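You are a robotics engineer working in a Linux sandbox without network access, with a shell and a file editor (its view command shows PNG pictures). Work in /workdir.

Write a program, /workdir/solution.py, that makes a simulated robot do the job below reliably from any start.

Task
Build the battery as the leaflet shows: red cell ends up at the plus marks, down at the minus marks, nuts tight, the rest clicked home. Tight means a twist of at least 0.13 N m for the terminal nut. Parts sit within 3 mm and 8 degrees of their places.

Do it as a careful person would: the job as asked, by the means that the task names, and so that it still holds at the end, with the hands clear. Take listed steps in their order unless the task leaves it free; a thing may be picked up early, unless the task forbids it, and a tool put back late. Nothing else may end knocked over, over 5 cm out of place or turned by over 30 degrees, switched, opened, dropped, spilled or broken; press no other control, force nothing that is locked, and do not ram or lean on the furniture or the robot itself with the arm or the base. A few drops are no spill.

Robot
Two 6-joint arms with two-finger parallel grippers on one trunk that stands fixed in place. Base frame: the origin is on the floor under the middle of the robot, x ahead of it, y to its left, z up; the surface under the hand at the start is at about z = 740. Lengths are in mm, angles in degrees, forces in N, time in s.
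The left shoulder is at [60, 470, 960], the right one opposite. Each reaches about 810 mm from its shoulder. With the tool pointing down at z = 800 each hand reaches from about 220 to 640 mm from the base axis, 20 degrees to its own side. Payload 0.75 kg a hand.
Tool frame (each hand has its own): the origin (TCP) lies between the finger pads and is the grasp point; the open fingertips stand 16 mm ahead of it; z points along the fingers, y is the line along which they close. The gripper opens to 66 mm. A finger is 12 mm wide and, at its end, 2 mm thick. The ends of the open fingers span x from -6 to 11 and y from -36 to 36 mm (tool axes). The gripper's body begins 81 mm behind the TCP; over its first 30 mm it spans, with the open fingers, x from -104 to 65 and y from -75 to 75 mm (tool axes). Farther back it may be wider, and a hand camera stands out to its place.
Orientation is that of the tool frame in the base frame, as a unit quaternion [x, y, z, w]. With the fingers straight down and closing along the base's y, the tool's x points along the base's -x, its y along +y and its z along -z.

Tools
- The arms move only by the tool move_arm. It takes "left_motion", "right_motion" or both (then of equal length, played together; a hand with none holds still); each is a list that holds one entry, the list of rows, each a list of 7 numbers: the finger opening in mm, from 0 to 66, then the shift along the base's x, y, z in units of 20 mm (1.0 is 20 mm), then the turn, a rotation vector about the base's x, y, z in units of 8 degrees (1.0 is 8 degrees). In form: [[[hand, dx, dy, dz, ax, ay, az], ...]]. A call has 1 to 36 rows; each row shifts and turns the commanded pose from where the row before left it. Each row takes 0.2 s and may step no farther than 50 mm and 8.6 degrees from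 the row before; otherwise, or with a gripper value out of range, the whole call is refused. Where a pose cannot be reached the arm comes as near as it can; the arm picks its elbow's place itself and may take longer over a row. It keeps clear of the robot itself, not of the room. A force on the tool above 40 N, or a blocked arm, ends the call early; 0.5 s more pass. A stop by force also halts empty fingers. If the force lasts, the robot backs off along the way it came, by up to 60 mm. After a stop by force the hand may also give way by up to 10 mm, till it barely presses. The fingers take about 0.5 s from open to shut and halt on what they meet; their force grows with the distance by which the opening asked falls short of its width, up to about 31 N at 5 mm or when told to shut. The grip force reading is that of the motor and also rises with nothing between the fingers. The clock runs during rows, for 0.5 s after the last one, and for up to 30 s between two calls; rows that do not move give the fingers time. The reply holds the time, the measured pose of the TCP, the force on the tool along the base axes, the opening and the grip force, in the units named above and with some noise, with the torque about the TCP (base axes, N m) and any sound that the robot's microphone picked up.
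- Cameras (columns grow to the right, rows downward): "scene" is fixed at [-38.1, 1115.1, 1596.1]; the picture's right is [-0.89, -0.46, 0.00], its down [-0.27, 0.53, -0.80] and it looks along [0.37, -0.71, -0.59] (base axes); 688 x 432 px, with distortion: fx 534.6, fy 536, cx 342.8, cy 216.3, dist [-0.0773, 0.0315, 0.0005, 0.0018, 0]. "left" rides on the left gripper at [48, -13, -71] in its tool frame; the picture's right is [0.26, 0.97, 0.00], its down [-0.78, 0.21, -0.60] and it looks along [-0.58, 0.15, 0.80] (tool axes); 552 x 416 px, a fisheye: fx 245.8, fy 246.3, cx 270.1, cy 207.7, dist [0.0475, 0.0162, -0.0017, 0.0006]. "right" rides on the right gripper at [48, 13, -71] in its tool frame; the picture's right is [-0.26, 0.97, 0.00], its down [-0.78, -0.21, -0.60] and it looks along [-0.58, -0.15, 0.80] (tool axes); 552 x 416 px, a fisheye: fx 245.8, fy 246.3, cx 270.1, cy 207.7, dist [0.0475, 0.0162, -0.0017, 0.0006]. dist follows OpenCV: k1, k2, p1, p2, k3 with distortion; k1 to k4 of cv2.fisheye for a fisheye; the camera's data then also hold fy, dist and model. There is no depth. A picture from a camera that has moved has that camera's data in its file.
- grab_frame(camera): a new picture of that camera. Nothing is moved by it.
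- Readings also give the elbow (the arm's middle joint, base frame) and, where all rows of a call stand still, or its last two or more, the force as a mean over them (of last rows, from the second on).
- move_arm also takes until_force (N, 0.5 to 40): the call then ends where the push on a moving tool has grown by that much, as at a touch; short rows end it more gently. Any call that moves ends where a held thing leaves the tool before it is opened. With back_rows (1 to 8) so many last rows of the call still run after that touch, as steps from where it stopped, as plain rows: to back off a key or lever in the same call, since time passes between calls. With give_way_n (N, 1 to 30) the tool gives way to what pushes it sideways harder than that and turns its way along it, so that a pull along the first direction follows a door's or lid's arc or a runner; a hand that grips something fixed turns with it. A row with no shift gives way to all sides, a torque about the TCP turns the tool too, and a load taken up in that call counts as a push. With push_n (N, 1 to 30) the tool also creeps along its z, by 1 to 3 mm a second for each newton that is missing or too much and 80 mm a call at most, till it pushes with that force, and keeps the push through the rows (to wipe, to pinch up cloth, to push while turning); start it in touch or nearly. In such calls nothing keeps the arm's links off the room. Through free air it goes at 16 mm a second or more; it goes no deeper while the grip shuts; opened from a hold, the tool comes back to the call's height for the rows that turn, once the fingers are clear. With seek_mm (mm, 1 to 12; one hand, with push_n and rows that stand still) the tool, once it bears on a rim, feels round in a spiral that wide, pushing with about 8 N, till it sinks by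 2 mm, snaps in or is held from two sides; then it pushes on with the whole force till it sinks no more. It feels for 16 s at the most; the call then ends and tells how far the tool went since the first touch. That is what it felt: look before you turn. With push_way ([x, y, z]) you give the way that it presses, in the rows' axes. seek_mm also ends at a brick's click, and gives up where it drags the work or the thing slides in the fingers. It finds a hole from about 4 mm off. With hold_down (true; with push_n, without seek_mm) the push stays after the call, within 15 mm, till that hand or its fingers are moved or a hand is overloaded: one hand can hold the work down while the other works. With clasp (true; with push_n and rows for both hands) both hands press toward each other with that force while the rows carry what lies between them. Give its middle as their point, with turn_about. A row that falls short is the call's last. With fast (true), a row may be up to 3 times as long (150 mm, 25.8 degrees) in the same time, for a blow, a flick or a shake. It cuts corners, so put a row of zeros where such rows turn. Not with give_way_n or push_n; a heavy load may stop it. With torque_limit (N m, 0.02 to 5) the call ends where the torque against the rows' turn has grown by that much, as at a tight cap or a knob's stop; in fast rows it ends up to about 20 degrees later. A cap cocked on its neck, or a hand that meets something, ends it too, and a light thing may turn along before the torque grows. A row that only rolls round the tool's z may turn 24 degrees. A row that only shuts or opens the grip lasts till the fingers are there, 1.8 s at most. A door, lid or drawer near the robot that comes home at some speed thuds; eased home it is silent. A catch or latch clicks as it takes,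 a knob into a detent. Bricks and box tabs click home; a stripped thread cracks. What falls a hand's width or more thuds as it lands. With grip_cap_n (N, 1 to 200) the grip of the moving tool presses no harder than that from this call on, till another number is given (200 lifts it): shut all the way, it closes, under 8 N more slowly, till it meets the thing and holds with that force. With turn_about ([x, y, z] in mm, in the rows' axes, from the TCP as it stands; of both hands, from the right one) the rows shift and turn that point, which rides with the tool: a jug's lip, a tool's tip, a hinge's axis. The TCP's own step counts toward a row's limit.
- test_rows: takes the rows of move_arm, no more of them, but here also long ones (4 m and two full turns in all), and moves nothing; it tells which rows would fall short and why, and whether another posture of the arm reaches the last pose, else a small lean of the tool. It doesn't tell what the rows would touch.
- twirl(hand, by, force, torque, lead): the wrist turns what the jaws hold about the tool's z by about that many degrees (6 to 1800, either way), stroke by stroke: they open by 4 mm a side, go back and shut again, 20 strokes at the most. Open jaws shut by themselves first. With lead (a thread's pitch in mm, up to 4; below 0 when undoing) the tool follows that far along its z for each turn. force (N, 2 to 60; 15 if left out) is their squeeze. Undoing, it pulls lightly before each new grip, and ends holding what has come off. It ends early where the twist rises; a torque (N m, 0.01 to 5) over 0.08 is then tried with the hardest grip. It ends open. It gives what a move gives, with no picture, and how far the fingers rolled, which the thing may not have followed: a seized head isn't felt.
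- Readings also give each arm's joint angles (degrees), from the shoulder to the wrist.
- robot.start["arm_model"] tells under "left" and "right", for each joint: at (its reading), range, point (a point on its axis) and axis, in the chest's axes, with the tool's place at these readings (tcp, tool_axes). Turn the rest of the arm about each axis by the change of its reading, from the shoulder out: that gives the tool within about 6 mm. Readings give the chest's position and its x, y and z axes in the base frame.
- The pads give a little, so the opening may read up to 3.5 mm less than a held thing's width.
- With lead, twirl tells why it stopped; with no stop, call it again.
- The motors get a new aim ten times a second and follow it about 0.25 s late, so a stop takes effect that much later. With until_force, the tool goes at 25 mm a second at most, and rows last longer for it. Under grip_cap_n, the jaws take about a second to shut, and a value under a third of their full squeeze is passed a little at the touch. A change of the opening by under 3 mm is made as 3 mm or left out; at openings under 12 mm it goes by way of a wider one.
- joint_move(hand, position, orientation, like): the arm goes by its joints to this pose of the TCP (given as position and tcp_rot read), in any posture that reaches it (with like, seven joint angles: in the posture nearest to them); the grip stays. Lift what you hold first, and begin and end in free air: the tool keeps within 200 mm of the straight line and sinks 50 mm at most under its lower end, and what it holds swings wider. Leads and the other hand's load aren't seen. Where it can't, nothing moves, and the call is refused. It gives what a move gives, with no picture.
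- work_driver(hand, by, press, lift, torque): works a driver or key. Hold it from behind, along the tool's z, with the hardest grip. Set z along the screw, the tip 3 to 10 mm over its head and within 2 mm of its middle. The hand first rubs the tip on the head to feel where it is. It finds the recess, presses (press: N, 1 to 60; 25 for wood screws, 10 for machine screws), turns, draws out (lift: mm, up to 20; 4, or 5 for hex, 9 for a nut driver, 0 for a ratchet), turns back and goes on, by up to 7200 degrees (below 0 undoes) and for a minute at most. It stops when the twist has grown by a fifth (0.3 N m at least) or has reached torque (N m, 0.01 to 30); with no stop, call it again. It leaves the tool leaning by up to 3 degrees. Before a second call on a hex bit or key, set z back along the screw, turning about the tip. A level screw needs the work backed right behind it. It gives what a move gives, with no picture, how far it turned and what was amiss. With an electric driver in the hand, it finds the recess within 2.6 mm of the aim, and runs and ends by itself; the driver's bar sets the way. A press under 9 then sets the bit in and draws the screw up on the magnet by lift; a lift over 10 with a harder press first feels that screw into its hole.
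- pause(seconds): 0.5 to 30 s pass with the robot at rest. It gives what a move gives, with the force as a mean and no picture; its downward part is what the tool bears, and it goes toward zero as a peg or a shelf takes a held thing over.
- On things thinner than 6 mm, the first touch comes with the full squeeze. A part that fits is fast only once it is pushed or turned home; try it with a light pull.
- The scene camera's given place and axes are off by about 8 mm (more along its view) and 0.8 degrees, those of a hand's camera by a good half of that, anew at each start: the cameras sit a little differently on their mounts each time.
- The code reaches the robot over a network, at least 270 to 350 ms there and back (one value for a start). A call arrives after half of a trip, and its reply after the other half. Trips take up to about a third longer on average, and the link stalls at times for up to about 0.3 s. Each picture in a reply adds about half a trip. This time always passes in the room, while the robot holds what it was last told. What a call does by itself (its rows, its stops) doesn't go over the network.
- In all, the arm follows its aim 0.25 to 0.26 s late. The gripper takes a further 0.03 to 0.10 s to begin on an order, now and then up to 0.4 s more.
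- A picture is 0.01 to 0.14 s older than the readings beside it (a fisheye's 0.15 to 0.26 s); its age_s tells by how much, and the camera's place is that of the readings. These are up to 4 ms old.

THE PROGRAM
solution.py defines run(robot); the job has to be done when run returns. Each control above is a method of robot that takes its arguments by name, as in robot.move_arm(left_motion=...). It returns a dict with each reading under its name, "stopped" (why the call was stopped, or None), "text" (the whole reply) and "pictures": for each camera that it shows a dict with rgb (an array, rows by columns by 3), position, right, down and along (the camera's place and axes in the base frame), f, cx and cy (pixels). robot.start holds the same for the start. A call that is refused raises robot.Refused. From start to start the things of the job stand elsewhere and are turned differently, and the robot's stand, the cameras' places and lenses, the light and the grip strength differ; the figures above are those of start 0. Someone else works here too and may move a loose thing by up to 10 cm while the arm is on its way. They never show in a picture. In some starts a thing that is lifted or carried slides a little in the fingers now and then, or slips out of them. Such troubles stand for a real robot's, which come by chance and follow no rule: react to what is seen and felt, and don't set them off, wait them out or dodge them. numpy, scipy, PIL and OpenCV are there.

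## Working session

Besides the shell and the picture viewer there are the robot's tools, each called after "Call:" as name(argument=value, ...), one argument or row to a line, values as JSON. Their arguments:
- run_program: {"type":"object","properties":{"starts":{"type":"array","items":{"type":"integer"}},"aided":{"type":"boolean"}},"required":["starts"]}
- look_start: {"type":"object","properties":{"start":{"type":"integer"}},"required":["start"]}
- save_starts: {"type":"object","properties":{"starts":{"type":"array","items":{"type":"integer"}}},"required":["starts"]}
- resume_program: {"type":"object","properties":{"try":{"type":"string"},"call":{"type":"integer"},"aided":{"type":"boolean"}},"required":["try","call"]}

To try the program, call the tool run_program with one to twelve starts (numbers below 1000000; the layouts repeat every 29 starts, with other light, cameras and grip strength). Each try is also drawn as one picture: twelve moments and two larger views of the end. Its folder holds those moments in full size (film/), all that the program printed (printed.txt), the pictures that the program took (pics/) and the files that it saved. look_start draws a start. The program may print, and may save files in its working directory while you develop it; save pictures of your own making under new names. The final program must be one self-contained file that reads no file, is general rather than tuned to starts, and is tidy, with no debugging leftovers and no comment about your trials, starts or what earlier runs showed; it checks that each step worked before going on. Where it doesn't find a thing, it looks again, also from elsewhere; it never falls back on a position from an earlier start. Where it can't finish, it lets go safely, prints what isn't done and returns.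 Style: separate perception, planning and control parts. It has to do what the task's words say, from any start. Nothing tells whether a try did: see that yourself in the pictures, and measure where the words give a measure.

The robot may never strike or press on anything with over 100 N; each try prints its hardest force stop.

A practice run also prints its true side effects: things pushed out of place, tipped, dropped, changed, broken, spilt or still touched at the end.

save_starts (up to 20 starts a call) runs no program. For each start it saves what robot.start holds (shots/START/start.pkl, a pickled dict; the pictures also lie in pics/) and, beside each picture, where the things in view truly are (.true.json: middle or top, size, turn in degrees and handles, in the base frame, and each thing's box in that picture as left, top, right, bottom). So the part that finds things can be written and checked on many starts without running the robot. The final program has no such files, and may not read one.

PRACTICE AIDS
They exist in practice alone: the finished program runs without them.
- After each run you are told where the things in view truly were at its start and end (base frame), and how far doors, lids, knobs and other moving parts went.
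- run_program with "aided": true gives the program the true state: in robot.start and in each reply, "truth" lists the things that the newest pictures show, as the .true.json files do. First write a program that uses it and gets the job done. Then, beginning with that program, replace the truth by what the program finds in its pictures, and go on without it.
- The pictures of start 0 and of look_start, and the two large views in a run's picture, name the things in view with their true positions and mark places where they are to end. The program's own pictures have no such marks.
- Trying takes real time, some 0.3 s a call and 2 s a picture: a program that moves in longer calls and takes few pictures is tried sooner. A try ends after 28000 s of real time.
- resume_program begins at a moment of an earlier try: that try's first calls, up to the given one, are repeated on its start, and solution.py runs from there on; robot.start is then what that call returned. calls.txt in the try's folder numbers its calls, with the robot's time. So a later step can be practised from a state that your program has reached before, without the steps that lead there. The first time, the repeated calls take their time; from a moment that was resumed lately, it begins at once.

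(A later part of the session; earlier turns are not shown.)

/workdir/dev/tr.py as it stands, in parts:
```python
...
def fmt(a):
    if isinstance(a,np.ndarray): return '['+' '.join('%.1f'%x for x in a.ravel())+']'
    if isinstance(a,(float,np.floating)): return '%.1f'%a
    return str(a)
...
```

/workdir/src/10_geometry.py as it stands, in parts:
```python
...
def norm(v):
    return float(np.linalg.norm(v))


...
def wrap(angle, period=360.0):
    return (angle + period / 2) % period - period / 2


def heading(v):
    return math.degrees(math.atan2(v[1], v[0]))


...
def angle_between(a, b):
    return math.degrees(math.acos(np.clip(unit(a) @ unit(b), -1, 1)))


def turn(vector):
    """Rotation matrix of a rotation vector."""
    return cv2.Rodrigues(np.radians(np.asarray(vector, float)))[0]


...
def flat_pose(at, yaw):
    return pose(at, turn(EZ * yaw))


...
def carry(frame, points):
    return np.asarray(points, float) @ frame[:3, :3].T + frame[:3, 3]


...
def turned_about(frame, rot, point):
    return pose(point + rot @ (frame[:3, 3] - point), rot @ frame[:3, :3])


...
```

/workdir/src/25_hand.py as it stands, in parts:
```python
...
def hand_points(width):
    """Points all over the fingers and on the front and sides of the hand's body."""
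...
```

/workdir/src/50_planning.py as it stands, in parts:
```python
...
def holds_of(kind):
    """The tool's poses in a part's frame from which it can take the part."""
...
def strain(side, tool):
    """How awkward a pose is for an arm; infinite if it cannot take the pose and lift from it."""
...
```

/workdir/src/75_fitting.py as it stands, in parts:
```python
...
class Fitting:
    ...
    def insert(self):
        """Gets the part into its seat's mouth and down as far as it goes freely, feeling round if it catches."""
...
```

View /workdir/tmp/a.png

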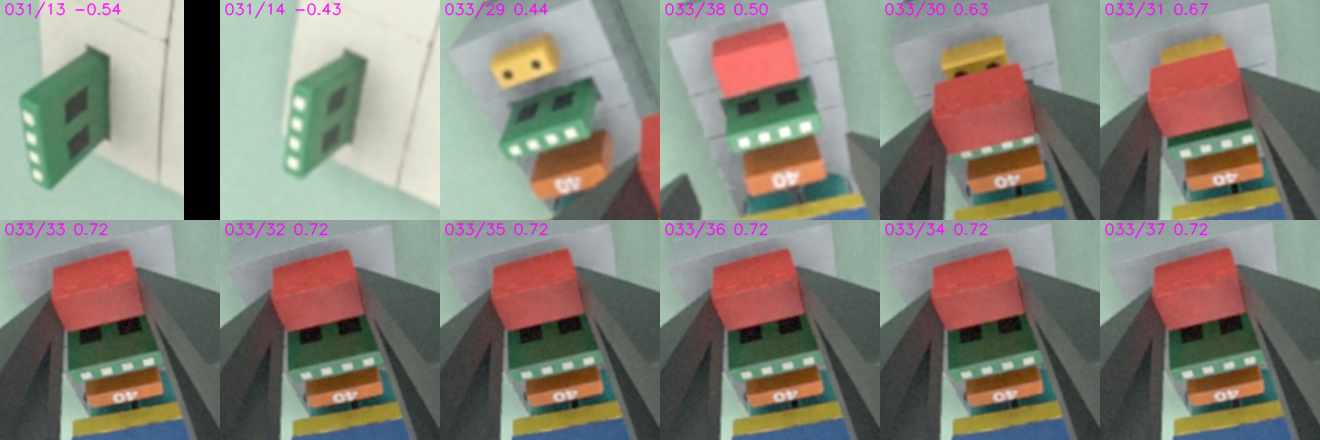

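```bash
cd /workdir; cat tmp/reach.py | head -30; cat > tmp/r2.py <<'EOF'
import sys; sys.path.insert(0,'/workdir/dev')
from tr import *
def things(n):
    T=[]
    for f in sorted(_g.glob(f'/workdir/shots/{n}/pics/*.true.json')):
        d=json.load(open(f)); d=d if isinstance(d,list) else d['things']
        for t in d:
            if not any(u['name']==t['name'] and u['centre']==t['centre'] for u in T): T.append(t)
    return T
import glob as _g
for n in range(29):
    for t in things(n):
        for k,nm in ((COVER,'cover'),(SPACER,'spacer'),(HOUSING,'housing')):
            if nm in t['name'] and 'rest' not in t['name']:
                c=np.array(t['centre']); F=flat_pose([c[0],c[1],c[2]-k.middle[2]],t['yaw']); res=[]
                for sl in (0,5,10,15,20,25):
                    best=math.inf
                    for side in SIDES:
                        for h in holds_of(k):
                            for tw in k.twins:
                                for sg in (-1,1):
                                    T=F@tw@turned_about(h.tool,turn(EX*sl*sg),carry(h.tool,TIP))
                                    if T[2,2]>-.6 or carry(T,hand_points(66))[:,2].min()<TABLE-12 : continue
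                                    best=min(best,strain(side,T)+h.cost+0.04*angle_between(T[:3,2],-EZ))
                    res.append(best)
                    if sl==0 and best<3.5: break
                if len(res)>1:
                    side='left' if c[1]>0 else 'right'
                    print(n,nm,c,'tilt',t['tilt'],'r %.0f'%norm((c-SHOULDER[side])[:2]),'ang %.0f'%wrap(t['yaw']-heading(c-SHOULDER[side]),180),fmt(np.array(res)))
EOF
python3 tmp/r2.py
```

```text
import sys; sys.path.insert(0,'/workdir/dev')
from lib import *
def things(n):
    D={}
    for f in sorted(_g.glob(f'/workdir/shots/{n}/pics/*.true.json')):
        j=json.load(open(f)); j=j if isinstance(j,list) else j.get('things',j)
        for t in j: D[(t['name'],tuple(t['centre']))]=t
    return list(D.values())
import glob as _g
def best(c,yaw,xs,z):
    out=[]
    for side in SIDES:
        b=None
        for x in xs:
            for lean in (0,10,-10,20,-20,30,-30,40,-40,45,-45):
                R=turn(EZ*yaw)@turn(EY*lean)@DOWN
                p=np.array([*c[:2],z])+bearing(yaw)*x
                w=p-R[:,2]*(199.7+10)-SHOULDER[side]
                s=norm(w)
                if b is None or s<b[0]: b=(round(s),side[0],x,lean)
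        out.append(b)
    return min(out)
if __name__=='__main__':
  for n in range(29):
    T=things(n); row=[]
    for t in T:
        nm=t['name']; c=np.array(t['centre']); d=min(norm((c-SHOULDER[s])[:2]) for s in SIDES)
        if 'housing' in nm: row.append('H(%d,%d,%d) %s'%(c[0],c[1],t['yaw'],best(c,t['yaw'],(-70,-35,0,35,70),765)))
        if 'cover' in nm: row.append('C(%d,%d,t%d) %s'%(c[0],c[1],t['tilt'],best(c,t['yaw'],(-40,0,40),758)))
        if 'spacer' in nm: row.append('S(%d,%d,t%d) %s'%(c[0],c[1],t['tilt'],best(c,t['yaw'],(-40,0,40),748)))
1 cover [655. -87. 755.] tilt 0 r 708 ang 21 [3.9 3.7 3.7 3.9 3.8 3.6]
3 spacer [704. 239. 746.] tilt 0 r 684 ang 42 [4.5 4.1 3.4 3.0 2.9 inf]
6 housing [580.  41. 786.] tilt 0 r 674 ang 68 [4.6 4.4 4.5 4.6 3.7 3.0]
6 cover [ 732. -303.  755.] tilt 0 r 692 ang -45 [5.5 4.8 4.2 3.5 3.2 3.2]
7 housing [560.  75. 786.] tilt 0 r 637 ang 65 [5.2 3.8 3.1 2.3 1.7 1.4]
7 cover [593. -77. 755.] tilt 0 r 662 ang 51 [4.5 3.6 3.0 2.4 2.0 2.1]
8 cover [ 594. -162.  755.] tilt 0 r 616 ang 85 [inf inf 2.8 2.0 1.3 1.3]
9 housing [612.  57. 786.] tilt 0 r 689 ang -77 [6.2 6.2 6.2 6.2 6.1 5.6]
9 cover [ 648. -270.  755.] tilt 0 r 621 ang -80 [inf inf 2.9 2.2 1.4 1.3]
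10 spacer [619.  24. 746.] tilt 0 r 715 ang -58 [inf inf inf inf inf inf]
11 housing [562.  14. 786.] tilt 0 r 678 ang -50 [5.5 4.5 3.7 3.2 2.6 2.6]
12 cover [ 739. -232.  755.] tilt 0 r 720 ang -35 [5.4 5.0 4.4 4.4 4.5 4.3]
14 spacer [602.  88. 746.] tilt 0 r 663 ang 68 [inf inf inf 4.3 3.2 inf]
14 cover [ 689. -164.  755.] tilt 0 r 699 ang 78 [inf inf inf inf inf inf]
15 cover [535.  47. 755.] tilt 0 r 636 ang -68 [3.7 3.5 3.2 2.5 1.8 1.4]
16 cover [ 636. -220.  755.] tilt 0 r 628 ang 70 [inf 3.7 2.9 2.1 1.5 1.4]
18 spacer [668. 250. 753.] tilt 7 r 647 ang -65 [inf 5.4 3.5 2.8 2.2 1.6]
19 spacer [603.  34. 746.] tilt 0 r 696 ang -75 [5.4 5.5 5.3 5.6 5.8 inf]
19 cover [ 598. -118.  755.] tilt 0 r 643 ang 88 [inf inf inf 3.4 2.7 2.0]
20 cover [609. -35. 755.] tilt 0 r 700 ang -21 [3.6 3.4 3.6 3.6 3.4 3.4]
21 housing [570. -20. 786.] tilt 0 r 680 ang -88 [3.8 3.8 3.7 3.6 3.7 3.6]
21 cover [ 733. -428.  755.] tilt 0 r 674 ang 47 [4.6 3.8 3.3 2.8 2.5 2.7]
22 cover [587. -22. 755.] tilt 0 r 692 ang 50 [inf inf 4.7 3.9 3.4 3.1]
23 cover [ 679. -253.  755.] tilt 0 r 656 ang -61 [inf 5.4 3.7 3.0 2.4 1.8]
24 spacer [646.  87. 746.] tilt 0 r 700 ang -49 [inf inf inf 4.8 4.0 inf]
24 cover [ 640. -226.  755.] tilt 0 r 629 ang 68 [inf 3.7 2.9 2.1 1.5 1.4]
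27 housing [595. 161. 786.] tilt 0 r 618 ang 79 [inf 3.6 2.8 2.0 1.3 1.3]
27 cover [653. -70. 755.] tilt 0 r 715 ang 63 [inf inf inf inf inf inf]
28 cover [ 252. -160.  755.] tilt 0 r 365 ang 41 [5.3 0.4 0.6 0.8 1.0 1.2]
```

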